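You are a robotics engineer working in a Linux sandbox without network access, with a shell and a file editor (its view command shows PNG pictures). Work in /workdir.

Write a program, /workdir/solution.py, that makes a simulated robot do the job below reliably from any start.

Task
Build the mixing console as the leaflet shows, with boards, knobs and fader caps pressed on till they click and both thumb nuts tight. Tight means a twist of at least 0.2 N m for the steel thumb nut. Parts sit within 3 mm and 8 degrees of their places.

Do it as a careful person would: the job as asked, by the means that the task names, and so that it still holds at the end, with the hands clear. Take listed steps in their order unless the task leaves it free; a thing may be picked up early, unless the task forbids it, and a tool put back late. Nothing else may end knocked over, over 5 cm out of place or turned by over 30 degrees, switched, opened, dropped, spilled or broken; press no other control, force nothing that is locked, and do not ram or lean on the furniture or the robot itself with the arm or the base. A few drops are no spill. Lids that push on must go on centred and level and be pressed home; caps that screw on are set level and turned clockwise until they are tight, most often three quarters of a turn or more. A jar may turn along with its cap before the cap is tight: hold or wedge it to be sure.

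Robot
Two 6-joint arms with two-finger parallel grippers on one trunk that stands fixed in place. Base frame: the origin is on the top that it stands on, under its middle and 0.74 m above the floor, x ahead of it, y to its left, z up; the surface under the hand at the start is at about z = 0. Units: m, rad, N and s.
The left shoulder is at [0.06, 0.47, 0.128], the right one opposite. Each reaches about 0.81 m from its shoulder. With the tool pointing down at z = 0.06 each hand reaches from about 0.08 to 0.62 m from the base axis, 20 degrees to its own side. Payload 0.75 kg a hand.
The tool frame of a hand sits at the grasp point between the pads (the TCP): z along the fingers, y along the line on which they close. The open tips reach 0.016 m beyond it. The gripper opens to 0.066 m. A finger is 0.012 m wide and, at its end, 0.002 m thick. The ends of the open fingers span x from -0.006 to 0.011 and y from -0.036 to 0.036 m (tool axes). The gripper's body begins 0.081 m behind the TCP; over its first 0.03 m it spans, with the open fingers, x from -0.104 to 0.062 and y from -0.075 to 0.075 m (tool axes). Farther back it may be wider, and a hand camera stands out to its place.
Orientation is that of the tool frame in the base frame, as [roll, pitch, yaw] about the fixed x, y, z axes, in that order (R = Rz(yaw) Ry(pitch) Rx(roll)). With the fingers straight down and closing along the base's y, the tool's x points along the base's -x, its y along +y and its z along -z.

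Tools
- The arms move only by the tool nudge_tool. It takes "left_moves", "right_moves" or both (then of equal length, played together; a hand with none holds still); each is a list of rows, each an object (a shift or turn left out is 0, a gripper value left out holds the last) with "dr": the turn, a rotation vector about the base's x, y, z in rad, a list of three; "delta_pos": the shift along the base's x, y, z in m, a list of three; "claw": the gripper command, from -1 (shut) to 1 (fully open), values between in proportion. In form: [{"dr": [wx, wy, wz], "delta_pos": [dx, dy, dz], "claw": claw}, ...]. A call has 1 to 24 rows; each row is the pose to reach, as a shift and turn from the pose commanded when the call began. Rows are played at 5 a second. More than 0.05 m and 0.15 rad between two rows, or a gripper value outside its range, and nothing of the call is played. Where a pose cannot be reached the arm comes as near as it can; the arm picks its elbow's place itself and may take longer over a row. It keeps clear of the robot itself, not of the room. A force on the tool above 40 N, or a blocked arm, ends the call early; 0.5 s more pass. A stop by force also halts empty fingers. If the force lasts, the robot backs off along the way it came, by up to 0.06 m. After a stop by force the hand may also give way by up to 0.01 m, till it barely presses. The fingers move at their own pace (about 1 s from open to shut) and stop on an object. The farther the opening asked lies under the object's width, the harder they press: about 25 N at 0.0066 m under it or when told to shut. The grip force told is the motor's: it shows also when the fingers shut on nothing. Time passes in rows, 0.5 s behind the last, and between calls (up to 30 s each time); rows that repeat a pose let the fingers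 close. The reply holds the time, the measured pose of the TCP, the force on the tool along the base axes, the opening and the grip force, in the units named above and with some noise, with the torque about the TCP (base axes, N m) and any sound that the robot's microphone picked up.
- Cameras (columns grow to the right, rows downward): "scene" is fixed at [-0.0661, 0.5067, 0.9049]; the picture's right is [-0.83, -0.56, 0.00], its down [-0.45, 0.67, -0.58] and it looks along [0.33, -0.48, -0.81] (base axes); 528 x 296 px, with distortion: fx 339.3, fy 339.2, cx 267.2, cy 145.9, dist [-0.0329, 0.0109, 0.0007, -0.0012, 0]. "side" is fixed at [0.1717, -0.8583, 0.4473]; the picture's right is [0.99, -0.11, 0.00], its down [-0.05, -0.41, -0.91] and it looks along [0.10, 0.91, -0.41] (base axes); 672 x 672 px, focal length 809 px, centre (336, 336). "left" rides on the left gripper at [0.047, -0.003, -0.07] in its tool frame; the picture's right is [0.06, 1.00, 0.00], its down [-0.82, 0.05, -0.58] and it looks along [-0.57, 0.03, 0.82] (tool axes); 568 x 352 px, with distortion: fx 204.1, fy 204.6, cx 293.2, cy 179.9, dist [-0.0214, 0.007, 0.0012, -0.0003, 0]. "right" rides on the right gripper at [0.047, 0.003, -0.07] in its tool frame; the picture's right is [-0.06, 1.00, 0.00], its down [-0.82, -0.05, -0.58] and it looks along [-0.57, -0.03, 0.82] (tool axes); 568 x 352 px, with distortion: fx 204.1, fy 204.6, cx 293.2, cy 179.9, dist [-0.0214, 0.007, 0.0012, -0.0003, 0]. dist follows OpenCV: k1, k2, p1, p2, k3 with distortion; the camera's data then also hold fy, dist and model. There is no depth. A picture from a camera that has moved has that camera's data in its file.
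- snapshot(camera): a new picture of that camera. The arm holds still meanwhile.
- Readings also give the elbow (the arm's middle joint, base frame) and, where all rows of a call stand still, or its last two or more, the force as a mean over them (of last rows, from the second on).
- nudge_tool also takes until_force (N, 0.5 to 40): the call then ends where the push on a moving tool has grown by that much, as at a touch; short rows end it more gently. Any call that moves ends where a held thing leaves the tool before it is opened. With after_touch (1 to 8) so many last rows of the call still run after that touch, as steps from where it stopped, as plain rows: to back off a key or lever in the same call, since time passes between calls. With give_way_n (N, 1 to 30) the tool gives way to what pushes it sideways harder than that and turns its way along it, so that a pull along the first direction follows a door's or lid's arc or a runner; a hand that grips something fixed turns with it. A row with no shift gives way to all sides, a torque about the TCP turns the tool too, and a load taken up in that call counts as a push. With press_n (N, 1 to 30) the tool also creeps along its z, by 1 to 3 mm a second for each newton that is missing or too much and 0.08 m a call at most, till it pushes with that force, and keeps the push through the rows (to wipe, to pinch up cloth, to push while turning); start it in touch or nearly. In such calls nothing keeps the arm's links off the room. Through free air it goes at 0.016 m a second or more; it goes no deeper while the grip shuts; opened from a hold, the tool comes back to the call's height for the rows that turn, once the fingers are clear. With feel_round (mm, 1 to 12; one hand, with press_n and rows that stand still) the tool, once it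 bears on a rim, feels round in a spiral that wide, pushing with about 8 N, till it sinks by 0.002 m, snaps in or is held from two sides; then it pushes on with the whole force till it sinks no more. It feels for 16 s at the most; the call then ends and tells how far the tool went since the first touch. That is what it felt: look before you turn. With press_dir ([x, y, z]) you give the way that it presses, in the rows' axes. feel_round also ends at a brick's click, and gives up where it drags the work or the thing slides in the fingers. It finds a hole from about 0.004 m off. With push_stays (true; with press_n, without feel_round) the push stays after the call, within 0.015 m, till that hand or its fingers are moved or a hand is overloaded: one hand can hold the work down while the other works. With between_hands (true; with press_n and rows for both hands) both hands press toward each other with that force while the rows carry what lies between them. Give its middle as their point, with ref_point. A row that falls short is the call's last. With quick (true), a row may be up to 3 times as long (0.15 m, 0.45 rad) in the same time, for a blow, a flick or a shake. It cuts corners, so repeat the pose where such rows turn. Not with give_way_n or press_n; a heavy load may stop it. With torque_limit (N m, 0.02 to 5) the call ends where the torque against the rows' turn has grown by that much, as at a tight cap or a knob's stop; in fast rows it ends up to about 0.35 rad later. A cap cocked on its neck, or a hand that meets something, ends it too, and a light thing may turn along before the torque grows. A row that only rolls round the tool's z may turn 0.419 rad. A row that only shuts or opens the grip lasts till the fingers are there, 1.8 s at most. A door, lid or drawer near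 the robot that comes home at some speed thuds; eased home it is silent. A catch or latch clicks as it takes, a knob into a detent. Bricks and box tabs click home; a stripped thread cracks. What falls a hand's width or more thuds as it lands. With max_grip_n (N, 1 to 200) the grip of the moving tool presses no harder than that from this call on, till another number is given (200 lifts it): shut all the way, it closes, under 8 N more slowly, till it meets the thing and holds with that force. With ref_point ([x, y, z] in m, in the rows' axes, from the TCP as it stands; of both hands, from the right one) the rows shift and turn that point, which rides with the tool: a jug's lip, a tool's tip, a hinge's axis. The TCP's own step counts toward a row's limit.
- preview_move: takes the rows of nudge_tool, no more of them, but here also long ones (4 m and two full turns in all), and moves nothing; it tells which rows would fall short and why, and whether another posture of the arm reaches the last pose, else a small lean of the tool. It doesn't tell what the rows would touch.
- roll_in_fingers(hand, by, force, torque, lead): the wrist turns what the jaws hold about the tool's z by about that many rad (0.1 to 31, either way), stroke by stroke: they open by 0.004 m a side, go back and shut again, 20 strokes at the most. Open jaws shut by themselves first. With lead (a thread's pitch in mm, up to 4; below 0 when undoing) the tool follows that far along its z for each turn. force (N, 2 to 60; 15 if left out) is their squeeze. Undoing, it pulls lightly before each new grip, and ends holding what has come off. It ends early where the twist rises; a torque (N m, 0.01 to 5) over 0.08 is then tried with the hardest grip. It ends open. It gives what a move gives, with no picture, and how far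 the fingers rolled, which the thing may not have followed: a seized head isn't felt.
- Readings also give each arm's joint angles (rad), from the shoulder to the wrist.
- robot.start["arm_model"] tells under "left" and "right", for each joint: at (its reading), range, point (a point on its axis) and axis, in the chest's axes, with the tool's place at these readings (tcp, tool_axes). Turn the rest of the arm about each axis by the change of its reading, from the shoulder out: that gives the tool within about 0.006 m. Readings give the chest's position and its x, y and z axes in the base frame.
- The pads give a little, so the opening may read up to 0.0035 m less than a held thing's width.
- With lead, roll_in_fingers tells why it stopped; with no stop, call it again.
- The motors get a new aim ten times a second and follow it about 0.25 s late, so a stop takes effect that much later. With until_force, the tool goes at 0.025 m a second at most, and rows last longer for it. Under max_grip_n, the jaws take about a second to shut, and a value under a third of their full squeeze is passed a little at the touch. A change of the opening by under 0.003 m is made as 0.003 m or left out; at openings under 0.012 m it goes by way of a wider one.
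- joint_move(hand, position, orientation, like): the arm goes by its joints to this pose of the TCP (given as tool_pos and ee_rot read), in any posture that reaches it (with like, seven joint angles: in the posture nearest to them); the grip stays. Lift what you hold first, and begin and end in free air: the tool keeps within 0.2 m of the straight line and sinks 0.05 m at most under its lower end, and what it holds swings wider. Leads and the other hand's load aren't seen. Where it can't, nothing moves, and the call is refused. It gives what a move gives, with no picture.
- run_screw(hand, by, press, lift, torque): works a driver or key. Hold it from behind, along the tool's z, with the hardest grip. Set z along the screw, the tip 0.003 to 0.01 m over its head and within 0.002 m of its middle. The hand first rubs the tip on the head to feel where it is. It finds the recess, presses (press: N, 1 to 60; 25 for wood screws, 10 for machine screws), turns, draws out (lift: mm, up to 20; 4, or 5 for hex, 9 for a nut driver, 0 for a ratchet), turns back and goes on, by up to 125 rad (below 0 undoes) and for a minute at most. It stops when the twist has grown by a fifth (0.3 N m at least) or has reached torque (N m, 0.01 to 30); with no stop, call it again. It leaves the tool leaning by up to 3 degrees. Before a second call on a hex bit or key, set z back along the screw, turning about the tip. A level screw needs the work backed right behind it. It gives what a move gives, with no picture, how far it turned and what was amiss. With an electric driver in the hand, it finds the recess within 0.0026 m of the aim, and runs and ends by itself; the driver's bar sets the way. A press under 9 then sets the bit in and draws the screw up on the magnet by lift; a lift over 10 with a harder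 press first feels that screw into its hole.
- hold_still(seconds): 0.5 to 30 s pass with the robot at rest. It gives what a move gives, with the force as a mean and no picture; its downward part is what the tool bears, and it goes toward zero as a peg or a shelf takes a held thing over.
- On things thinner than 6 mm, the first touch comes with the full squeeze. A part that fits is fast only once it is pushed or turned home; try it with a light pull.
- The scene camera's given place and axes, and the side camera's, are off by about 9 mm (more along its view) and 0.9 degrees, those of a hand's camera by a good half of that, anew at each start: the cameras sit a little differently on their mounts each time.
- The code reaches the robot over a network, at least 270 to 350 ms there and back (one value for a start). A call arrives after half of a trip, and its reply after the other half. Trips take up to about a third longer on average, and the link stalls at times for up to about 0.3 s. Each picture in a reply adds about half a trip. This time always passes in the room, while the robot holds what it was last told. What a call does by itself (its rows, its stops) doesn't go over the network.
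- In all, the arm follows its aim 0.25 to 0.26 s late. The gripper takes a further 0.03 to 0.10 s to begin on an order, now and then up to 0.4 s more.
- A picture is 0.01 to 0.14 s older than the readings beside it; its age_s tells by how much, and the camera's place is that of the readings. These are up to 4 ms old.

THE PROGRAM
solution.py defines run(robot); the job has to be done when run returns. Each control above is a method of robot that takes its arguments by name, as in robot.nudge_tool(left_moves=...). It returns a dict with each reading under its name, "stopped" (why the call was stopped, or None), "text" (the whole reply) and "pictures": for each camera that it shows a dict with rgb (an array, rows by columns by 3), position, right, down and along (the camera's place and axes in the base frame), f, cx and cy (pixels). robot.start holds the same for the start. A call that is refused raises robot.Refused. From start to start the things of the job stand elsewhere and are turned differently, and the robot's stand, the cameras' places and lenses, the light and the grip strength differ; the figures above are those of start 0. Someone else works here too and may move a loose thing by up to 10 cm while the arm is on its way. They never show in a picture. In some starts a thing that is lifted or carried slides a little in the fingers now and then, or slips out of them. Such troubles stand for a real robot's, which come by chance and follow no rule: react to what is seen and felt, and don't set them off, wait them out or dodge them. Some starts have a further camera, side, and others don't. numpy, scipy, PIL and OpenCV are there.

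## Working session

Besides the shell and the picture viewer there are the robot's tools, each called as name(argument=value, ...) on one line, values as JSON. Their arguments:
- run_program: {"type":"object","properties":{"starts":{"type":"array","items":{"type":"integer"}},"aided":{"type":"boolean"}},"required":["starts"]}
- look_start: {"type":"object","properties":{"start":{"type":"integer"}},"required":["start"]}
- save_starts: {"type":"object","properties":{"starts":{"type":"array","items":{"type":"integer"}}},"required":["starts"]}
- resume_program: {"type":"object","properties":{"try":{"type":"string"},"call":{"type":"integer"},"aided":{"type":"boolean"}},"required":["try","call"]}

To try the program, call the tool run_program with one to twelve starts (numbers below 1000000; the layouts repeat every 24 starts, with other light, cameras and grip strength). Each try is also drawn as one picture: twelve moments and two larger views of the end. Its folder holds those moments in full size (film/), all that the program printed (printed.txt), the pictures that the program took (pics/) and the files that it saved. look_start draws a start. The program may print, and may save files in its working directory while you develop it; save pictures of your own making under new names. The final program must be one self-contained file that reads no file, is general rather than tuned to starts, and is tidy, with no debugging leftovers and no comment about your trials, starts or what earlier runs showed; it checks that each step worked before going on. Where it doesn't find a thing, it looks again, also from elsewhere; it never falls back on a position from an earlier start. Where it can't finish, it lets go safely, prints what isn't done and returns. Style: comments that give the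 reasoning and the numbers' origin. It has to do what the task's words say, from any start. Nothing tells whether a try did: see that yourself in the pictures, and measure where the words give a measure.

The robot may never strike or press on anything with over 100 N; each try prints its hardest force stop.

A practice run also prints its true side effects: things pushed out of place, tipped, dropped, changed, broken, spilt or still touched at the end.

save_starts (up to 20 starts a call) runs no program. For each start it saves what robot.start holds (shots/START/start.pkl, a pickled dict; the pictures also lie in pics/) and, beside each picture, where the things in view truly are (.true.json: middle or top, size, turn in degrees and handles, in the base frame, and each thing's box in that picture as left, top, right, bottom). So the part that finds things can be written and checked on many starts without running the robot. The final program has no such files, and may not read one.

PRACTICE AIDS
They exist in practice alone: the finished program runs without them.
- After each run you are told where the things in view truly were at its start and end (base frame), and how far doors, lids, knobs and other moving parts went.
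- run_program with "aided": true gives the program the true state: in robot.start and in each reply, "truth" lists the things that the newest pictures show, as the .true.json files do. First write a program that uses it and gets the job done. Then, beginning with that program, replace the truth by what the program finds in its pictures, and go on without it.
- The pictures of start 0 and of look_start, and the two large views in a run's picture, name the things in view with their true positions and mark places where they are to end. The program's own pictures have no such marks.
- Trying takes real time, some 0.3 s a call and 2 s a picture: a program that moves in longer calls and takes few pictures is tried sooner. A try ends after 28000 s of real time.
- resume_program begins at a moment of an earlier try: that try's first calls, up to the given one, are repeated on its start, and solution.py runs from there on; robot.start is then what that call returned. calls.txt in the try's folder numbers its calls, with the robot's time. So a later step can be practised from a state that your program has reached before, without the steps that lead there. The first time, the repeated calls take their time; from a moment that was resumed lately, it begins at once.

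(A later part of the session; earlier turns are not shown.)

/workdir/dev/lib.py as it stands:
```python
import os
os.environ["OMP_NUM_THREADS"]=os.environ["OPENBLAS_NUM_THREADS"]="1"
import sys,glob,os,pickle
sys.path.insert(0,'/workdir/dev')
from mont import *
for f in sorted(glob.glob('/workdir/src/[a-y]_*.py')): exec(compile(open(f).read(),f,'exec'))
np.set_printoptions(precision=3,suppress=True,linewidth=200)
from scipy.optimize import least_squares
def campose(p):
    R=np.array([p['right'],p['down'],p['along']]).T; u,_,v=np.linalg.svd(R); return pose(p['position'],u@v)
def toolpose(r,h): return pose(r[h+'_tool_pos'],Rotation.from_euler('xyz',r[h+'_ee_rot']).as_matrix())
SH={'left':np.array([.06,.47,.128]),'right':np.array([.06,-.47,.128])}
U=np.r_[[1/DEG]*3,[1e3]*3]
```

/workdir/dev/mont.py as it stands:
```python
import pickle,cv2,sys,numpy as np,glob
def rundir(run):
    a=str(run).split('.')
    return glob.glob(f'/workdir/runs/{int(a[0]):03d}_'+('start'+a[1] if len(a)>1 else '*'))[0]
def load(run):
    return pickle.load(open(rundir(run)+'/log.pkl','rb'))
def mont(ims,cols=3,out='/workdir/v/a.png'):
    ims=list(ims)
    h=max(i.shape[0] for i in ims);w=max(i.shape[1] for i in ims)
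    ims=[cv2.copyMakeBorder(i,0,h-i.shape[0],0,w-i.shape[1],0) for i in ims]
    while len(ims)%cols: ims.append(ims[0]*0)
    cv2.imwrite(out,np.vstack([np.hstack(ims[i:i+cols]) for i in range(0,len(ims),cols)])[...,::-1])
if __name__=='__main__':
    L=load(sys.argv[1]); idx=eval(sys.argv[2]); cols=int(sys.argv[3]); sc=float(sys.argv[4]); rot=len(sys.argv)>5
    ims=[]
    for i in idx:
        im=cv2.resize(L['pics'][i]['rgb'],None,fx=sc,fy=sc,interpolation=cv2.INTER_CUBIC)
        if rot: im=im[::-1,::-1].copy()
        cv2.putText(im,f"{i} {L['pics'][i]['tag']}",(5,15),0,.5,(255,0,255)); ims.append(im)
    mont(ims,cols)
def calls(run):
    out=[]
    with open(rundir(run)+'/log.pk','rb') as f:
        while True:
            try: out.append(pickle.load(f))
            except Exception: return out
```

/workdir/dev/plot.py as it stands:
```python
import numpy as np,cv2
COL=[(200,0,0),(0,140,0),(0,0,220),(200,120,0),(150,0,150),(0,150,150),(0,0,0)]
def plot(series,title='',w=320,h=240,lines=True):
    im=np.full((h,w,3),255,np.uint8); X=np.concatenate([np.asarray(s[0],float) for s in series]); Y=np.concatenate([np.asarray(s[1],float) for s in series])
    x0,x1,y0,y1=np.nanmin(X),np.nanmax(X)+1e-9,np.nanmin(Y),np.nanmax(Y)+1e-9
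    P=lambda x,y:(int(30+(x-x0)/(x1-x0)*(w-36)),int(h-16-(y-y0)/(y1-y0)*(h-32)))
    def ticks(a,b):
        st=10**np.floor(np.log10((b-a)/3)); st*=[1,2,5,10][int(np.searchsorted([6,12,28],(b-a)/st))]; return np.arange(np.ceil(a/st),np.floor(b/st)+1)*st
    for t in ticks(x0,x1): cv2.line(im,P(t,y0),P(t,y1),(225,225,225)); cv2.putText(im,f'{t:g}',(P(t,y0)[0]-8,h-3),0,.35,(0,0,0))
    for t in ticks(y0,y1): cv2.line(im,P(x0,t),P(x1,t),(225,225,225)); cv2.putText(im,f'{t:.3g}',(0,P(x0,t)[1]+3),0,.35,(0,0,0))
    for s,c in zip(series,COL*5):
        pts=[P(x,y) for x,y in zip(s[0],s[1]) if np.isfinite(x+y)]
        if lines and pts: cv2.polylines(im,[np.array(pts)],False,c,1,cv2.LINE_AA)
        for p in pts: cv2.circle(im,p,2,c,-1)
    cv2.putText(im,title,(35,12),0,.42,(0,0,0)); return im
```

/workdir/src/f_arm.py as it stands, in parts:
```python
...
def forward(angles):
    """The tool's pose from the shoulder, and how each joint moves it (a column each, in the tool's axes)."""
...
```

run_program(starts=[2,3,20], aided=true)

```text
start 2: the program ran to its end; ended at 511 s after 358 calls; force stops 1, the hardest at 42 N; side effects: none; picture: runs/011_start2/film.png
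truly, at the start (base frame, m): console case middle [0.24, 0.031, 0.024], turned -97.0 degrees; needle meter middle [0.353, -0.343, 0.011], turned -75.0 degrees; faceplate middle [0.244, 0.364, 0.014], turned -93.0 degrees; red channel board middle [0.254, -0.221, 0.016], turned -91.0 degrees; yellow channel board middle [0.201, -0.153, 0.016], turned -87.0 degrees; green channel board middle [0.25, -0.273, 0.016], turned -90.0 degrees; blue channel board middle [0.236, -0.372, 0.016], turned -63.0 degrees; steel thumb nut middle [0.383, -0.085, 0.007], turned -90.0 degrees; steel thumb nut middle [0.386, -0.267, 0.007], turned -89.0 degrees; red fader cap middle [0.344, -0.195, 0.007], turned -98.0 degrees; console knob middle [0.397, 0.24, 0.009], turned -81.0 degrees; yellow fader cap middle [0.391, -0.228, 0.007], turned -104.0 degrees; console knob middle [0.481, 0.28, 0.009], turned -69.0 degrees; green fader cap middle [0.34, -0.141, 0.007], turned -126.0 degrees; console knob middle [0.352, 0.207, 0.009], turned -75.0 degrees; blue fader cap middle [0.339, -0.266, 0.007], turned -113.0 degrees
truly, at the end (base frame, m): console case middle [0.24, 0.029, 0.024], turned -97.0 degrees; needle meter middle [0.3, 0.02, 0.02], turned -97.0 degrees; faceplate middle [0.244, 0.364, 0.014], turned -93.0 degrees; red channel board middle [0.254, -0.221, 0.016], turned -91.0 degrees; yellow channel board middle [0.201, -0.153, 0.016], turned -87.0 degrees; green channel board middle [0.25, -0.273, 0.016], turned -90.0 degrees; blue channel board middle [0.214, -0.029, 0.028], turned -97.0 degrees; steel thumb nut middle [0.383, -0.085, 0.007], turned -90.0 degrees; steel thumb nut middle [0.386, -0.267, 0.007], turned -89.0 degrees; red fader cap middle [0.344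, -0.195, 0.007], turned -98.0 degrees; console knob middle [0.397, 0.24, 0.009], turned -81.0 degrees; yellow fader cap middle [0.391, -0.228, 0.007], turned -104.0 degrees; console knob middle [0.481, 0.28, 0.009], turned -69.0 degrees; green fader cap middle [0.34, -0.141, 0.007], turned -126.0 degrees; console knob middle [0.352, 0.207, 0.009], turned -75.0 degrees; blue fader cap middle [0.339, -0.266, 0.007], turned -113.0 degrees

start 3: the program ran to its end; ended at 522 s after 377 calls; force stops 0; side effects: none; picture: runs/011_start3/film.png
truly, at the start (base frame, m): console case middle [0.242, -0.011, 0.024], turned -91.0 degrees; needle meter middle [0.398, -0.374, 0.011], turned -94.0 degrees; faceplate middle [0.277, 0.298, 0.014], turned -92.0 degrees; red channel board middle [0.226, -0.25, 0.016], turned -96.0 degrees; yellow channel board middle [0.264, -0.181, 0.016], turned -86.0 degrees; green channel board middle [0.229, -0.317, 0.016], turned -85.0 degrees; blue channel board middle [0.224, -0.414, 0.016], turned -113.0 degrees; steel thumb nut middle [0.403, -0.224, 0.007], turned -79.0 degrees; steel thumb nut middle [0.425, -0.295, 0.007], turned -79.0 degrees; red fader cap middle [0.4, -0.144, 0.007], turned -59.0 degrees; console knob middle [0.358, 0.077, 0.009], turned -119.0 degrees; yellow fader cap middle [0.316, -0.235, 0.007], turned -52.0 degrees; console knob middle [0.417, 0.324, 0.009], turned -75.0 degrees; green fader cap middle [0.413, -0.183, 0.007], turned -90.0 degrees; console knob middle [0.411, 0.161, 0.009], turned -114.0 degrees; blue fader cap middle [0.318, -0.324, 0.007], turned -76.0 degrees
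truly, at the end (base frame, m): console case middle [0.241, -0.009, 0.024], turned -91.0 degrees; needle meter middle [0.398, -0.374, 0.011], turned -94.0 degrees; faceplate middle [0.277, 0.298, 0.014], turned -92.0 degrees; red channel board middle [0.226, -0.25, 0.016], turned -96.0 degrees; yellow channel board middle [0.264, -0.181, 0.016], turned -86.0 degrees; green channel board middle [0.223, -0.029, 0.028], turned -91.0 degrees; blue channel board middle [0.224, -0.414, 0.016], turned -113.0 degrees; steel thumb nut middle [0.403, -0.224, 0.007], turned -79.0 degrees; steel thumb nut middle [0.425, -0.295, 0.007], turned -79.0 degrees; red fader cap middle [0.4, -0.144, 0.007], turned -59.0 degrees; console knob middle [0.255, -0.029, 0.041], turned -119.0 degrees; yellow fader cap middle [0.316, -0.235, 0.007], turned -52.0 degrees; console knob middle [0.417, 0.324, 0.009], turned -75.0 degrees; green fader cap middle [0.201, -0.029, 0.039], turned 91.0 degrees; console knob middle [0.411, 0.161, 0.009], turned -114.0 degrees; blue fader cap middle [0.318, -0.324, 0.007], turned -76.0 degrees

start 20: the program ran to its end; ended at 439 s after 289 calls; force stops 1, the hardest at 40 N; side effects: none; picture: runs/011_start20/film.png
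truly, at the start (base frame, m): console case middle [0.273, 0.039, 0.024], turned -87.0 degrees; needle meter middle [0.376, -0.363, 0.011], turned -54.0 degrees; faceplate middle [0.274, 0.34, 0.014], turned -95.0 degrees; red channel board middle [0.22, -0.204, 0.016], turned -82.0 degrees; yellow channel board middle [0.216, -0.145, 0.016], turned -92.0 degrees; green channel board middle [0.214, -0.269, 0.016], turned -93.0 degrees; blue channel board middle [0.218, -0.35, 0.016], turned -67.0 degrees; steel thumb nut middle [0.398, -0.05, 0.007], turned -109.0 degrees; steel thumb nut middle [0.398, -0.171, 0.007], turned -98.0 degrees; red fader cap middle [0.325, -0.172, 0.007], turned -96.0 degrees; console knob middle [0.439, 0.244, 0.009], turned -81.0 degrees; yellow fader cap middle [0.404, -0.266, 0.007], turned -94.0 degrees; console knob middle [0.471, 0.391, 0.009], turned -66.0 degrees; green fader cap middle [0.332, -0.125, 0.007], turned -93.0 degrees; console knob middle [0.501, 0.245, 0.009], turned -121.0 degrees; blue fader cap middle [0.397, -0.226, 0.007], turned -93.0 degrees
truly, at the end (base frame, m): console case middle [0.272, 0.042, 0.024], turned -88.0 degrees; needle meter middle [0.376, -0.363, 0.011], turned -54.0 degrees; faceplate middle [0.272, 0.042, 0.042], turned -88.0 degrees; red channel board middle [0.22, -0.204, 0.016], turned -82.0 degrees; yellow channel board middle [0.216, -0.145, 0.016], turned -92.0 degrees; green channel board middle [0.214, -0.269, 0.016], turned -93.0 degrees; blue channel board middle [0.218, -0.35, 0.016], turned -67.0 degrees; steel thumb nut middle [0.398, -0.05, 0.007], turned -109.0 degrees; steel thumb nut middle [0.201, -0.074, 0.043], turned -8.0 degrees; red fader cap middle [0.325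, -0.172, 0.007], turned -96.0 degrees; console knob middle [0.439, 0.244, 0.009], turned -81.0 degrees; yellow fader cap middle [0.404, -0.266, 0.007], turned -94.0 degrees; console knob middle [0.471, 0.391, 0.009], turned -66.0 degrees; green fader cap middle [0.332, -0.125, 0.007], turned -93.0 degrees; console knob middle [0.501, 0.245, 0.009], turned -121.0 degrees; blue fader cap middle [0.397, -0.226, 0.007], turned -93.0 degrees
```

```bash
cd /workdir; grep -v -E "creep|look|mount" runs/011_start2/notes.txt | cut -c1-170 | sed 's/  */ /g' | head -230
```

```text
[11 25s] PICK meter right 0.57
[21 35s] CHECK before meter est [ 353.3 -342.7 10.6] true-est [-0.3 -0.3 0.4] yaw -75.16 -75.0 tilt 0.0 0 [0.0, 0.021]
[22 38s] opening 46.8 32.6
[23 38s] CHECK shut meter est [ 353.2 -342.1 10.4] true-est [-0.2 0.1 0.6] yaw -74.98 -75.0 tilt 0.21 0 [0.0, 0.021]
[23 38s] inhand [-0.1 0.4 0.4 -0.2 -0.1 -0.7]
[25 40s] CHECK lifted meter est [ 355.7 -341.2 54.1] true-est [0.3 0.2 0.9] yaw -75.18 -75.0 tilt 0.46 0 [0.044, 0.065]
[25 40s] inhand [ 0.1 0.2 0.5 -0.2 0. -0.5] [ 0. -1.1 -4.3] 46.8
[25 40s] CARRY 0.42 0.35
[28 46s] CHECK over meter est [297.4 25. 95.8] true-est [0.6 0. 1.2] yaw -97.24 -97.0 tilt 0.45 1 [0.086, 0.108]
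[30 49s] inhand [-0.3 0. 26.1]
[30 49s] TRY meter (0, 0)
[32 51s] SLID meter False 0.65 0.77 [-4.6 -0.5 -0.3 -0.8 -4.5 5.1]
[39 59s] hover part-seat [-4. -0.5 -0.1 -0.3 0.7 9.5] F [ 1.4 1.5 10.6] op 46.8
[40 60s] step part-seat [-4. -0.5 -0.1 -0.4 0.6 9.6] F [-0.5 -4.2 13.4] op 46.8
[41 61s] step part-seat [-4. -0.4 -0.1 -0.6 0.7 9.5] F [-1.7 -3.8 15.6] op 46.8
[42 62s] bear part-seat [-4. -0.4 -0.1 -0.7 0.6 9.4] F [-1.4 -3.3 11.3] op 46.8
[43 66s] wiggle 0.3 part-seat [-3.8 -0.6 0.2 -0.5 0.4 9. ] F [-2.2 -3.3 13. ] op 46.8
[44 70s] wiggle 0.8 part-seat [-4. -0.6 0.1 -0.1 -0.6 7.6] F [-0.7 -0.3 11.9] op 46.8
[45 74s] wiggle 1.5 part-seat [-4.5 -1. 0.1 0.3 -4.9 4.1] F [-0.6 0.6 11.8] op 46.8
[45 74s] CHECK meter est [292.2 24.6 20.6] true-est [ 4.8 -0.6 -2.6] yaw -96.87 -96.0 tilt 4.61 7 [0.006, 0.031]
[45 74s] RESULT meter (0, 0) False
[47 78s] TRY meter (0, 0)
[55 86s] hover part-seat [ 0.2 0. -0.2 -0.2 -0.3 5.9] F [-4.2 -2.6 5.1] op 46.8
[56 87s] step part-seat [ 0.3 0. -0. -0.3 -0.1 5.6] F [-3.6 -0.6 9.6] op 46.8
[57 88s] step part-seat [ 0.4 0. -0. -0.4 0.1 5.6] F [-6.3 -5.3 10.4] op 46.8
[58 89s] bear part-seat [ 0.5 -0. 0.3 -0.4 0.2 5.6] F [-1.5 2. 11.8] op 46.8
[59 94s] wiggle 0.3 part-seat [ 0.7 -0.1 0.3 0.1 -0.5 4.9] F [-2.8 -4.6 8.4] op 46.8
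[60 98s] wiggle 0.8 part-seat [ 0.7 -0.1 0.2 0.1 -0.8 4.8] F [ 0.1 2.3 10.3] op 46.8
[61 102s] wiggle 1.5 part-seat [ 0.4 -0.2 0.4 0.5 -2.8 4.6] F [-0.2 4.1 15.6] op 46.8
[61 102s] CHECK meter est [293.3 24.1 21.2] true-est [ 4.7 -1.1 -1.2] yaw -96.5 -96.0 tilt 0.5 13 [0.006, 0.033]
[61 102s] RESULT meter (0, 0) False
[63 105s] TRY meter (0, 0)
[65 106s] SLID meter True 0.66 0.75 [13. 0.6 0.5 0.4 6.4 -2.7]
[67 109s] hover part-seat [11. 0.1 -0.1 -0.1 0.6 6.9] F [-1.9 -3.6 -0.2] op 46.8
[68 110s] step part-seat [11.2 0.1 -0.1 -0.3 1.1 6.8] F [-1.3 -3.4 0.8] op 46.8
[69 111s] step part-seat [11.1 0. -0.1 -0.4 1. 4.3] F [-1. -5.1 0.4] op 46.8
[70 112s] bear part-seat [11. -0.2 -0.1 0.1 0.8 2.1] F [0.5 0.1 4.3] op 46.8
[70 112s] CHECK meter est [295. 24.2 18.5] true-est [ 1. -0.2 0.5] yaw -97.1 -97.0 tilt 11.02 11 [0.006, 0.033]
[70 112s] RESULT meter (0, 0) True
[72 116s] TRY meter (0.8, 0.0)
[76 120s] hover part-seat [-0.4 -0.3 -0.1 0.9 -0. 6.5] F [-2.7 -7.2 -0.7] op 46.8
[77 121s] step part-seat [-0.3 -0.2 -0.1 0.5 0.8 5.9] F [1.3 2.4 0.3] op 46.8
[78 122s] step part-seat [-0.3 -0.2 -0.1 0.5 0.8 5.4] F [-1.3 -0.3 4.8] op 46.8
[79 123s] bear part-seat [-0.3 0.1 -0.1 0.3 0.8 5. ] F [ 6. 9.3 12.9] op 46.8
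[80 128s] wiggle 0.3 part-seat [-0.7 -0.9 -0.1 2.1 -0.7 -0.4] F [-2.3 -0.9 0.3] op 46.8
[80 128s] CHECK meter est [295.4 22.2 16.2] true-est [ 1.6 -0.2 0.8] yaw -97.12 -97.0 tilt 1.08 1 [0.006, 0.028]
[80 128s] RESULT meter (0.8, 0.0) True
[82 131s] TRY meter (0.0, 0.8)
[90 139s] hover part-seat [-0.4 -0.7 0.1 0.4 0.7 4.1] F [-3.7 -6.7 -0.3] op 46.8
[91 140s] step part-seat [-0.3 -0.6 -0.1 -0.1 0.8 4. ] F [-2.7 -7.1 -1.1] op 46.8
[92 141s] step part-seat [-0.3 -0.6 -0.1 -0.3 0.9 3.9] F [-0.9 -2.3 4.7] op 46.8
[93 143s] bear part-seat [-0.5 -1. -0.2 0.8 0.3 -0.5] F [-4.3 -7.2 1.9] op 46.8
[93 143s] CHECK meter est [296.5 23.1 16.1] true-est [ 0.5 -1.1 0.9] yaw -97.25 -97.0 tilt 1.15 1 [0.006, 0.028]
[93 143s] RESULT meter (0.0, 0.8) True
[95 146s] TRY meter (-0.8, 0.0)
[103 155s] hover part-seat [ 0. 0.1 -0.1 -2. 0.9 6.6] F [-4.5 -9.2 -1. ] op 46.8
[104 156s] step part-seat [-0.4 -0.3 0.1 -1. -0.7 5.1] F [-4.1 -7.1 1.8] op 46.8
[105 157s] step part-seat [-0.4 -0.3 0.2 -1. -0.8 5.1] F [-5.1 -9.7 1.9] op 46.8
[106 158s] bear part-seat [-0.2 -0. 0.2 -2.2 -0.2 5.2] F [-3.4 -5.7 3.6] op 46.8
[107 162s] wiggle 0.3 part-seat [-0.3 0.2 0. -2.2 -0.4 5. ] F [-2.2 -3.2 5.8] op 46.8
[108 166s] wiggle 0.8 part-seat [-0.6 -0.2 0.4 -1.2 -2.7 5.2] F [-1.7 -3. 7.4] op 46.8
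[109 171s] wiggle 1.5 part-seat [-0.3 -0.2 0.3 -1. -0.1 5.2] F [-1.4 -5.1 8. ] op 46.8
[109 171s] CHECK meter est [296.3 24.8 21.8] true-est [ 0.7 -0.8 1.2] yaw -96.75 -97.0 tilt 0.43 0 [0.012, 0.034]
[109 171s] RESULT meter (-0.8, 0.0) False
[111 174s] TRY meter (0.0, -0.8)
[113 176s] SLID meter True 0.87 0.86 [-3.7 0.2 0.2 -0.2 -2.3 2.3]
[120 183s] hover part-seat [-3. -0.9 0.1 0.4 -1.3 1.7] F [-4. -4.5 -1.6] op 46.8
[121 184s] step part-seat [-2.9 -1. -0. 0.7 -1.7 2.4] F [-3. 0. -4.2] op 46.8
[122 185s] step part-seat [-2.6 -0.9 -0.1 -0.2 -1.4 3.1] F [-4.2 -2. -3.6] op 46.8
[122 185s] CHECK meter est [295.4 24. 19.6] true-est [ 2.6 -1. -0.6] yaw -97.18 -97.0 tilt 2.78 2 [0.007, 0.03]
[122 185s] RESULT meter (0.0, -0.8) True
[124 188s] TRY meter (1.6, 0.0)
[132 197s] hover part-seat [ 1.1 -0.3 0.2 1.3 0.6 5.7] F [-1.7 -1.8 3.8] op 46.8
[133 198s] step part-seat [ 1. -0.3 -0.2 1.4 0.4 5.7] F [-1.1 -2. 3.7] op 46.8
[134 199s] step part-seat [ 0.9 -0.3 -0.1 1.4 0.2 5.6] F [-4.6 -6.9 5.7] op 46.8
[135 200s] bear part-seat [ 0.9 -0.3 -0.1 1.4 0.2 5.6] F [-2.8 -2.2 6.8] op 46.8
[136 205s] wiggle 0.3 part-seat [ 0.9 -0.8 -0.1 1.3 0. 5.7] F [-5.3 -8.8 6.8] op 46.8
[137 209s] wiggle 0.8 part-seat [ 0.9 -0.6 -0.3 1.4 -0.4 5.5] F [ 0.1 2.7 10.8] op 46.8
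[138 213s] wiggle 1.5 part-seat [ 0.6 -0.8 -0.2 1.6 -2.2 2.3] F [ 1.6 4.5 10.7] op 46.8
[138 213s] CHECK meter est [293.7 22.5 18.9] true-est [ 2.3 -0.5 -0.9] yaw -97.33 -97.0 tilt 1.04 6 [0.006, 0.031]
[138 213s] RESULT meter (1.6, 0.0) True
[140 216s] TRY meter (0.0, 1.6)
[149 226s] hover part-seat [ 0.4 -1. 0.1 0.1 1.3 6.2] F [0.4 2.1 3.3] op 46.8
[150 226s] step part-seat [ 0.4 -1. 0.1 0.1 1.4 6.1] F [1.7 5.3 7.6] op 46.8
[151 228s] step part-seat [ 0.5 -0.9 -0.1 -0.5 1.5 6. ] F [-0.9 0.6 7.2] op 46.8
[152 229s] bear part-seat [ 0.5 -0.8 -0.1 -0.4 1.5 6. ] F [1.5 4.5 8.9] op 46.8
[153 233s] wiggle 0.3 part-seat [ 0.7 -1. -0.1 0.7 0.9 6. ] F [-0.1 0.3 5.2] op 46.8
[154 237s] wiggle 0.8 part-seat [ 0.4 -1. 0.1 0.6 -0.4 5.7] F [ 1.3 5. 12.3] op 46.8
[155 242s] wiggle 1.5 part-seat [ 0.2 -1.2 -0.1 1. -2.4 2.9] F [-5.2 -5.3 0.3] op 46.8
[155 242s] CHECK meter est [293.7 23. 19.4] true-est [ 2.3 -2. -1.4] yaw -97.3 -97.0 tilt 1.27 5 [0.006, 0.031]
[155 242s] RESULT meter (0.0, 1.6) True
[157 245s] TRY meter (-1.6, 0.0)
[165 254s] hover part-seat [ 0.3 -0.5 -0.2 -2.1 -0.2 8.4] F [-1.5 -3.2 5.7] op 46.8
[166 255s] step part-seat [ 0.3 -0.6 0.4 -1.8 -0.1 8.4] F [-2.1 -3. 9.8] op 46.8
[167 256s] step part-seat [ 0.5 -0.4 0.4 -2.4 0.4 8.3] F [-0.8 -0.2 12.9] op 46.8
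[168 257s] bear part-seat [ 0.7 -0.4 0.5 -2.6 0.5 8.3] F [ 2. 4. 14.3] op 46.8
[169 261s] wiggle 0.3 part-seat [ 0.6 -0.7 0.5 -0.6 -0.1 8.3] F [ 2.7 3.2 16.9] op 46.8
[170 265s] wiggle 0.8 part-seat [ 0.6 -1.2 0.8 0.9 -0.6 5.6] F [-2.1 -3.5 9.2] op 46.8
[171 270s] wiggle 1.5 part-seat [ 0.2 -1.5 0.5 1.4 -2.2 2.8] F [-3.5 -5.8 5.7] op 46.8
[171 270s] CHECK meter est [293.8 22.5 19.3] true-est [ 2.2 -0.5 -1.3] yaw -96.69 -97.0 tilt 1.51 6 [0.006, 0.031]
[171 270s] RESULT meter (-1.6, 0.0) True
[173 273s] TRY meter (0.0, -1.6)
[175 274s] SLID meter True 0.86 0.87 [-1.1 0.1 -0.1 -0.5 -1.6 2.3]
[179 279s] hover part-seat [-1. -0.1 0. -0.2 -1.7 7.6] F [-4.5 -7.9 3. ] op 46.8
[180 280s] step part-seat [-1. -0.1 0. -0.4 -1.7 7.5] F [-2.3 -5.8 8.5] op 46.8
[181 281s] step part-seat [-1.1 0. -0.1 -0.6 -1.8 7.5] F [-2.3 -4.6 13.2] op 46.8
[182 282s] bear part-seat [-1.1 0. -0.1 -0.6 -2.1 6.9] F [-3.2 -3.5 11.2] op 46.8
[183 287s] wiggle 0.3 part-seat [-1.1 -0.2 0.3 0.2 -3.1 5.6] F [-0.6 1.7 13.4] op 46.8
[184 291s] wiggle 0.8 part-seat [-1.5 -0.4 0.2 0.4 -4.3 4.7] F [-5.3 -9.2 7.8] op 46.8
[185 295s] wiggle 1.5 part-seat [-1.6 -0.5 -0.1 0.4 -4.1 4.7] F [-4.5 -9. 7.5] op 46.8
[185 295s] CHECK meter est [292.4 23.3 21.2] true-est [ 3.6 -2.3 -2.2] yaw -97.32 -97.0 tilt 1.73 10 [0.006, 0.033]
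[185 295s] RESULT meter (0.0, -1.6) False
[187 298s] TRY meter (0, 0)
[189 299s] SLID meter True 0.81 0.82 [-1.1 -0.4 -0.3 1.9 -3.1 4.3]
[196 307s] hover part-seat [ 0.7 -0.7 -0.3 -1.7 0.4 10.9] F [-4.7 -3.9 21.5] op 47.1
[197 308s] step part-seat [ 0.7 -0.8 -0.3 -1.3 0.5 10.8] F [-2.5 -1.2 28.3] op 47.1
[198 309s] step part-seat [ 0.7 -0.9 -0.2 -1.2 0.6 10.7] F [-5.7 -6.3 29.7] op 47.1
[199 311s] bear part-seat [ 0.8 -0.9 -0.2 -1.1 0.6 10.5] F [ 2. 7.8 31.2] op 47.1
[200 315s] wiggle 0.5 part-seat [ 0.7 -1.5 -0.2 0.5 0.9 10.2] F [ 0.2 4.6 32.7] op 46.8
[201 319s] wiggle 1 part-seat [ 0.7 -1.8 -0.1 1.2 1. 7.7] F [-0.3 0.4 29.9] op 46.8
[201 319s] CHECK meter est [296.9 22.2 24.2] true-est [ 6.1 -1.2 -2.2] yaw -97.35 -97.0 tilt 1.92 3 [0.011, 0.034]
[203 322s] TRY meter (0, 0)
[205 323s] SLID meter True 0.58 0.78 [-9.7 1.2 -0.1 -0.1 -4.3 8.2]
[208 327s] SAID stopped in row 1 (right hand): the force on the tool passed its limit at 42 N (the readings are from after the stop); the commanded pose is now the meas
[208 327s] SETBACK the right arm stopped: stopped in row 1 (right hand): the force on the tool passed its limit at 42 N (the readings are from after the stop); the comman
[212 334s] PICK blue board right 0.49
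[221 345s] CHECK before blue board est [ 235.7 -371.3 16. ] true-est [ 0.3 -0.7 0. ] yaw -63.47 -63.0 tilt 0.01 0 [0.0, 0.032]
[222 347s] opening 10.9 33.1
[223 347s] CHECK shut blue board est [ 235.9 -371.9 16.1] true-est [ 0.1 -0.1 -0.1] yaw -63.47 -63.0 tilt 0.21 0 [0.0, 0.032]
[223 347s] inhand [ 0.2 -0.7 0.1 0. 0.1 -1.4]
[225 350s] CHECK lifted blue board est [ 241.5 -371.9 56.7] true-est [ 0.5 -0.1 0.3] yaw -64.31 -64.0 tilt 1.33 1 [0.04, 0.074]
[225 350s] inhand [-0. -0.8 0.2 0.1 -0. -1.4] [ 0.1 0.3 -5. ] 10.9
[225 350s] CARRY 0.7 0.79
[228 355s] CHECK over blue board est [220.4 -15. 90.1] true-est [ 0.6 -1. 0.9] yaw -97.69 -98.0 tilt 2.94 3 [0.072, 0.109]
[230 358s] inhand [ 1.8 -0. 19.5]
[230 358s] TRY blue board (0, 0)
[238 367s] hover part-seat [ 0.2 -0.1 0.1 -0. -0.2 7.4] F [-0.8 -1.1 0.6] op 10.9
[239 368s] step part-seat [ 0.1 -0.1 0.1 0.1 -0.3 7.2] F [-1.3 -3.7 -0.2] op 10.9
[240 369s] step part-seat [ 0.2 -0.2 0.2 -0. -0.4 5.7] F [1.6 1.2 1.2] op 10.9
[240 369s] CHECK blue board est [212.9 -27. 33.7] true-est [ 1.1 -1. 0.3] yaw -96.95 -97.0 tilt 0.26 0 [0.018, 0.05]
[240 369s] RESULT blue board (0, 0) True
[242 372s] TRY blue board (0, 0)
[250 380s] hover part-seat [-0.5 -0.2 0.1 0.1 -0.3 8.4] F [0.2 0.2 0. ] op 10.9
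[251 382s] step part-seat [-0.5 -0.2 0.1 0.3 -0.5 8.2] F [-0.8 -1.8 1.2] op 10.9
[252 382s] step part-seat [-0.2 0.2 -0.3 -0.8 0.7 7.8] F [0.6 1.6 2.5] op 10.9
[253 384s] bear part-seat [-0.3 -0.2 -0.4 1.3 0.4 5. ] F [1. 3.2 3. ] op 10.9
[253 384s] CHECK blue board est [213.7 -28.5 33.1] true-est [ 0.3 -0.5 -0.1] yaw -97.53 -97.0 tilt 0.4 0 [0.017, 0.05]
[253 384s] RESULT blue board (0, 0) True
[255 387s] TRY blue board (1, 0)
[262 394s] hover part-seat [ 0.3 -0.2 -0.1 1.2 -0.2 7.6] F [-1.4 -3.6 0.4] op 10.9
[263 395s] step part-seat [ 0.3 -0.3 -0.2 1.2 -0.3 7.5] F [ 0.1 -2.8 0.9] op 10.9
[264 396s] step part-seat [ 0.3 -0.3 -0.2 0.9 -0. 4.9] F [-0.2 0.1 2. ] op 10.9
[264 396s] CHECK blue board est [213.1 -27.9 32.9] true-est [ 0.9 -1.1 0.1] yaw -97.34 -97.0 tilt 0.43 0 [0.017, 0.049]
[264 396s] RESULT blue board (1, 0) True
[266 400s] TRY blue board (0, 1)
[271 405s] hover part-seat [-0.5 -0.5 0.2 0.1 1.2 8.5] F [1.1 2.3 1.1] op 10.9
[272 406s] step part-seat [-0.7 -0.9 0. 1.8 0.9 8.2] F [-0.4 -0.1 1.5] op 10.9
[273 407s] step part-seat [-0.8 -1. -0.1 1.7 0.8 6.3] F [-0.5 -3.1 0.8] op 10.9
[273 407s] CHECK blue board est [214.2 -28.6 34.3] true-est [ 0.8 -1.4 0.7] yaw -97.23 -97.0 tilt 1.28 1 [0.018, 0.052]
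[273 407s] RESULT blue board (0, 1) True
[275 410s] TRY blue board (-1, 0)
[282 418s] hover part-seat [-0.1 -0. -0.2 -1.2 -0.2 7.9] F [-0.7 -2.6 0.9] op 10.9
[283 419s] step part-seat [-0.1 -0.1 -0.3 -1.1 -0.3 7.7] F [-0.1 0. 1. ] op 10.9
[284 420s] step part-seat [-0.1 -0.2 -0. -1.1 -0.3 5.7] F [-0.2 -0.2 0.3] op 10.9
[284 420s] CHECK blue board est [213.3 -26. 33.8] true-est [ 0.7 -1. 0.2] yaw -97.2 -97.0 tilt 0.27 0 [0.018, 0.05]
[284 420s] RESULT blue board (-1, 0) True
[286 423s] TRY blue board (0, -1)
[290 428s] hover part-seat [-0.2 -0.6 -0.1 -0.1 -1.2 8.8] F [ 0.4 -0.5 0. ] op 10.9
[291 429s] step part-seat [-0.1 -0.5 -0.1 -0.5 -1.1 8.5] F [-0.1 -0.9 1.8] op 10.9
[292 430s] step part-seat [-0.2 -0.5 -0.1 -0.9 -1. 6.3] F [-0.8 0.7 0.9] op 10.9
[292 430s] CHECK blue board est [212.6 -26.1 34.3] true-est [ 1.4 -0.9 0.7] yaw -97.23 -97.0 tilt 0.53 0 [0.019, 0.051]
[292 430s] RESULT blue board (0, -1) True
[294 433s] TRY blue board (2, 0)
[301 440s] hover part-seat [-0.1 -0.1 0.2 2.1 0.3 8.1] F [0.6 2.5 0.7] op 10.9
[302 441s] step part-seat [-0.1 -0.1 -0.2 2.3 0.3 7.8] F [-0.6 -0.2 0.3] op 10.9
[303 442s] step part-seat [-0.1 -0. -0.1 2.2 0.4 6.8] F [0.3 2.3 2.3] op 10.9
[303 442s] CHECK blue board est [213.5 -29.4 34.9] true-est [ 0.5 -1.6 0.1] yaw -97.29 -97.0 tilt 0.11 0 [0.019, 0.051]
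[303 442s] RESULT blue board (2, 0) True
[305 445s] TRY blue board (0, 2)
[312 453s] hover part-seat [ 0.1 -0. -0.2 -0.2 2.1 6.7] F [ 0. -0.7 1.2] op 10.9
[313 454s] step part-seat [ 0. -0.4 0.2 1.5 1.8 6.9] F [1.1 3.9 0. ] op 10.9
[314 455s] step part-seat [ 0. -0.1 0.1 0.6 1.5 6.4] F [-0.5 0.1 1.1] op 10.9
[314 455s] CHECK blue board est [214.7 -27.9 34.4] true-est [ 1.3 -1.1 -0.4] yaw -97.04 -97.0 tilt 0.1 0 [0.018, 0.051]
[314 455s] RESULT blue board (0, 2) True
[316 458s] TRY blue board (-2, 0)
[322 465s] hover part-seat [-0.1 -0. 0.2 -2.2 -0.1 8.2] F [-0.1 0.1 1.3] op 10.9
[323 466s] step part-seat [-0. -0. -0.3 -2.4 -0.1 6.8] F [-1. -2.8 0.7] op 10.9
[324 467s] step part-seat [-0. -0.1 -0.3 -2.3 -0.1 6.7] F [ 1. -0.5 7.5] op 10.9
[324 467s] CHECK blue board est [213.5 -24.9 34.7] true-est [ 1.5 -1.1 0.3] yaw -97.44 -97.0 tilt 0.12 0 [0.019, 0.051]
[324 467s] RESULT blue board (-2, 0) True
[326 470s] TRY blue board (0, -2)
[331 476s] hover part-seat [ 0.2 -0.6 -0.1 -0.2 -2. 7.6] F [1.6 3. 1.3] op 10.9
[332 477s] step part-seat [ 0.3 -0.6 0. 0.2 -1.8 7.3] F [-1. -0.4 0.1] op 10.9
[333 478s] step part-seat [ 0.3 -0.5 0. -0.3 -1.9 6.9] F [0.5 1.4 1.8] op 10.9
[333 478s] CHECK blue board est [211.4 -26.5 35. ] true-est [ 0.6 -1.5 0. ] yaw -97.13 -97.0 tilt 0.58 0 [0.019, 0.052]
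[333 478s] RESULT blue board (0, -2) True
[335 481s] TRY blue board (0, 0)
[341 487s] hover part-seat [-0.4 -0.3 -0.1 -0.2 0.1 9.1] F [1.1 0.7 2.1] op 10.9
[342 488s] step part-seat [-0.2 -0.1 -0.3 -0.4 -0.2 7.6] F [1.1 2.7 1.4] op 10.9
[343 489s] step part-seat [-0.3 -0.4 -0.2 0.5 -0.5 5.3] F [-0.4 -2.1 1.2] op 10.9
[343 489s] CHECK blue board est [212.9 -27.5 33.4] true-est [ 1.1 -1.5 0.6] yaw -97.37 -97.0 tilt 0.55 0 [0.017, 0.05]
[343 489s] in part-seat [-0.3 -0.4 -0.2 0.5 -0.5 5.3] F [-0.4 -2.1 1.2] op 10.9
[344 490s] down part-seat [-0.1 -0. -0.2 0.3 0.3 1.7] F [1.4 2.5 2.4] op 10.9
[345 491s] down part-seat [ 0.1 0.2 -0.1 -0.3 0.2 0.9] F [1.3 1.6 9.4] op 10.9
[346 493s] press 4 part-seat [-0.1 0.4 -0.1 -0.3 0. 0.8] F [ 1.6 4. 12.5] op 10.9
[347 494s] press 8 part-seat [-0.1 0.4 -0.1 -0.1 -0. 0.7] F [ 2.1 5.3 15.1] op 10.9
[348 496s] SAID None | heard: snap / stops so far: 1, the hardest at 42 N {'heard': 'snap', 'stops so far': '1, the hardest at 42 N'}
[348 496s] press 12 part-seat [-0.1 0.5 -0.2 -0. -0.3 -0.2] F [ 3.1 9.4 16.9] op 10.9
[349 497s] press 16 part-seat [ 0. 0.8 -0.2 -0. -0.2 -0.3] F [ 4. 12.8 19.5] op 10.9
[350 498s] press 20 part-seat [ 0.2 1.4 -0.2 -0.1 -0.3 -0.3] F [ 5.9 16.1 23.1] op 10.9
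[351 500s] press 24 part-seat [ 0.1 1.8 -0.4 -0.1 -0.2 -0.4] F [ 7. 20.2 24.5] op 10.9
[352 501s] press 28 part-seat [ 0.3 2.5 -0.3 -0.3 -0.2 -0.5] F [ 7.8 23.2 28.6] op 10.9
[353 504s] press 0 part-seat [ 0.3 2.6 -0.3 -0.3 -0.2 -0.5] F [ 0.8 3.3 -0.7] op 10.9
[353 504s] CHECK blue board est [213. -27.6 27.6] true-est [ 1. -1.4 0.4] yaw -97.48 -97.0 tilt 2.58 0 [0.012, 0.044]
[354 505s] open part-seat [ 0.3 2.6 -0.3 -0.3 -0.2 -0.5] F [ 0.3 1.9 -0.1] op 25.1
[357 509s] after part-seat [ 0.1 0.4 -0.1 -0.1 -0.1 0. ] F [-0.3 -1.1 -2.9] op 66.0
[357 509s] CHECK blue board est [213.2 -27.2 28.1] true-est [ 0.8 -1.8 -0.1] yaw -97.24 -97.0 tilt 0.44 0 [0.012, 0.044]
```

```bash
cd /workdir && cat > dev/fr4.py <<'E'
from lib import *
from plot import *
def trail(run):
    out=[]
    with open(rundir(run)+'/trail.pk','rb') as f:
        while True:
            try: out.append(pickle.load(f))
            except Exception: return out
def tau(d):
    T,J=forward(d['q']); return -J.T@np.r_[T[:3,:3].T@d['M'],T[:3,:3].T@d['F']]
if __name__=='__main__':
  import re
  S=[]
  for run in ('11.2','11.3'):
    T={d['n']:d for d in trail(run)}
    for l in open(rundir(run)+'/notes.txt'):
        if 'press 28' in l: n=int(l[1:].split()[0]); S.append([T[i] for i in range(n-9,n+2) if i in T])
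  ims=[plot([([(d['aims']-d['q']-s[-1]['bias'])[j]*1e3 for d in s],[tau(d)[j] for d in s]) for s in S],f'j{j} tau vs e',420,300) for j in range(6)]
  mont(ims,3)
E
python3 dev/fr4.py; grep -h SAID runs/011_start{2,20}/notes.txt | cut -c1-420; grep -h -E "RESULT|SLID|SAID|PICK|press|down|after" runs/011_start3/notes.txt | sed 's/  */ /g;s/part-seat//' | cut -c1-110
```

```text
[208 327s]   SAID stopped in row 1 (right hand): the force on the tool passed its limit at 42 N (the readings are from after the stop); the commanded pose is now the measured one | stops so far: 1, the hardest at 42 N / stopped in row 1 (right hand): the force on the tool passed its limit at 42 N (the readings are from after the stop); the commanded pose is now the measured one {'stops so far': '1, the hardest at 42 
[348 496s]   SAID None | heard: snap / stops so far: 1, the hardest at 42 N {'heard': 'snap', 'stops so far': '1, the hardest at 42 N'}
[275 421s]   SAID stopped in row 6 (right hand): the force on the tool passed its limit at 40 N (the readings are from after the stop); the commanded pose is now the measured one | stops so far: 1, the hardest at 40 N / stopped in row 6 (right hand): the force on the tool passed its limit at 40 N (the readings are from after the stop); the commanded pose is now the measured one {'stops so far': '1, the hardest at 40 
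[11 25s] PICK green board right 0.5
[40 60s] down  [ 0.2 0.1 -0.1 -0.6 0.2 0.7] F [ 2.3 5.3 -1.1] op 11.0
[41 61s] down  [ 0.1 0.1 -0.1 -0.6 0.2 0.6] F [-1.1 -0.6 3.7] op 11.0
[42 63s] press 4  [ 0.1 0.1 -0.1 -0.5 0.2 0.4] F [ 0.4 1.4 10.4] op 11.0
[43 64s] SAID None | heard: snap {'heard': 'snap'}
[43 64s] press 8  [ 0.2 0.2 -0. -0.1 0.1 -0.4] F [ 0.1 3. 15.3] op 11.0
[44 66s] press 12  [ 0.4 0.2 -0.1 -0.1 0.1 -0.5] F [ 0.3 3.1 17. ] op 11.0
[45 67s] press 16  [ 0.5 0.5 -0.1 -0.2 0.1 -0.5] F [ 2. 6. 20.5] op 11.0
[46 68s] press 20  [ 0.7 0.5 -0.1 -0.2 0.2 -0.6] F [ 1.6 5.6 27.2] op 11.0
[47 70s] press 24  [ 0.8 0.4 -0.1 -0.2 0.2 -0.7] F [ 2.2 6.8 31.2] op 11.0
[48 71s] press 28  [ 1. 0.5 -0.2 -0.1 -0.1 -1.8] F [ 3.9 10.1 31.6] op 11.0
[49 74s] press 0  [ 1.1 0.7 -0.3 -0.2 -0.1 -1.9] F [0.6 1.9 2.7] op 11.0
[53 79s] after  [ 0. -0.1 -0. 0.1 0.1 -0.4] F [-0.3 -0.9 -3.1] op 65.5
[54 81s] PICK green cap right 0.65
[79 117s] RESULT green cap (0, 0) True
[91 132s] RESULT green cap (0, 0) True
[104 147s] RESULT green cap (1, 0) True
[120 176s] RESULT green cap (0, 1) True
[132 193s] RESULT green cap (-1, 0) True
[145 209s] RESULT green cap (0, -1) True
[159 226s] RESULT green cap (2, 0) True
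[169 238s] RESULT green cap (0, 2) True
[181 256s] RESULT green cap (-2, 0) True
[190 268s] RESULT green cap (0, -2) True
[200 280s] down  [-0.1 -0.2 0. 0.2 0.1 3.6] F [1.1 5.4 1. ] op 13.6
[201 281s] down  [ 0. -0. 0. 0.1 0.4 2. ] F [0.3 1.1 1.5] op 13.6
[202 282s] down  [ 0. 0.2 0.1 -0.2 0.2 0.8] F [0.4 1.2 5.7] op 13.6
[203 284s] down  [ 0. 0.2 0.1 -0.2 0.3 0.6] F [1.2 1.2 7.3] op 13.6
[204 285s] SAID None | heard: snap {'heard': 'snap'}
[204 285s] press 4  [-0.2 0.2 0.1 -0.1 0.5 -0.4] F [1.3 3.8 9.3] op 13.6
[205 286s] press 8  [-0.2 0.4 0.2 -0.1 0.5 -0.4] F [ 2.5 4. 12.3] op 13.6
[206 288s] press 12  [-0.3 0.6 0.4 -0.1 0.6 -0.5] F [ 1.9 5.2 16.1] op 13.6
[207 289s] press 16  [-0.3 1. 0.4 -0.2 0.6 -0.5] F [ 2.6 8.9 22.4] op 13.6
[208 291s] press 20  [-0.2 1.1 0.6 -0.2 0.7 -0.7] F [ 2.9 9.6 25.8] op 13.6
[209 292s] press 24  [-0.1 1.2 0.8 -0.2 0.7 -0.8] F [ 3.4 10.2 28.3] op 13.6
[210 294s] press 28  [-0.3 1.5 0.8 -0.1 0.2 -3. ] F [ 5.5 15.5 29.5] op 13.6
[211 296s] press 0  [-0.4 1.6 0.7 0. 0.2 -2.9] F [ 0.6 4.7 -1. ] op 13.6
[215 301s] after  [-1. 1.7 0.7 0. 1.1 -2.6] F [ 0.2 0.8 -2.7] op 66.1
[217 306s] PICK knob left 0.63
[219 310s] SLID case False 0.62 0.82 [ 0.1 0.3 0. -1.5 -4.8 -1.1]
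[233 326s] SLID case True 0.97 0.97 [-0. -0.1 0.1 1. 4.5 -0.1]
[242 337s] RESULT knob (0, 0) True
[254 351s] RESULT knob (0, 0) True
[263 362s] RESULT knob (1, 0) True
[275 380s] RESULT knob (0, 1) True
[288 394s] RESULT knob (-1, 0) True
[301 410s] RESULT knob (0, -1) True
[314 426s] RESULT knob (2, 0) True
[324 444s] RESULT knob (0, 2) True
[335 457s] RESULT knob (-2, 0) True
[351 486s] RESULT knob (0, -2) True
[362 500s] down  [ 0.1 0.1 0.1 0.2 -0.5 4.2] F [ 2.1 -4.6 1.2] op 17.1
[363 501s] down  [ 0.2 -0. -0.1 0.5 -0.3 1.7] F [-2.9 7.2 -0.3] op 17.1
[364 502s] down  [ 0.2 -0. -0.1 0.5 -0.3 1.6] F [0.5 2.8 2. ] op 17.1
[365 504s] press 4  [ 0.2 -0. -0.1 0.2 -0.2 0.9] F [ 0.6 -0.2 8.1] op 17.1
[366 505s] press 8  [ 0.2 -0. -0.1 0.2 -0.3 0.8] F [ 1.2 -2.5 13.9] op 17.1
[367 506s] SAID None | heard: snap {'heard': 'snap'}
[367 506s] press 12  [ 0.2 -0.3 -0. 0.1 -0.5 -0.5] F [ 3.2 -5.6 17.7] op 17.1
[368 508s] press 16  [ 0.3 -0.2 -0.1 0.1 -0.5 -1.1] F [ 4.4 -8.1 19.8] op 17.1
[369 509s] press 20  [ 0.3 -0.2 -0.1 0.1 -0.7 -1.6] F [ 3.2 -5.9 19.6] op 17.1
[370 511s] press 24  [ 0.6 -0.2 -0.2 0.3 -1. -4.5] F [ 4.2 -10.8 21.2] op 17.1
[371 512s] press 28  [ 0. 0.8 -1. -0.8 -7.2 -18.9] F [ 5.1 -14.9 19.1] op 14.2
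[372 515s] press 0  [ 0. 0.8 -0.8 -0.8 -6.8 -18.7] F [-0.1 0.8 -4.2] op 13.9
[376 520s] after  [ 0. 0.7 -0.9 -0.3 -6.6 -18.7] F [ 1.7 -4. -1.8] op 66.1
```

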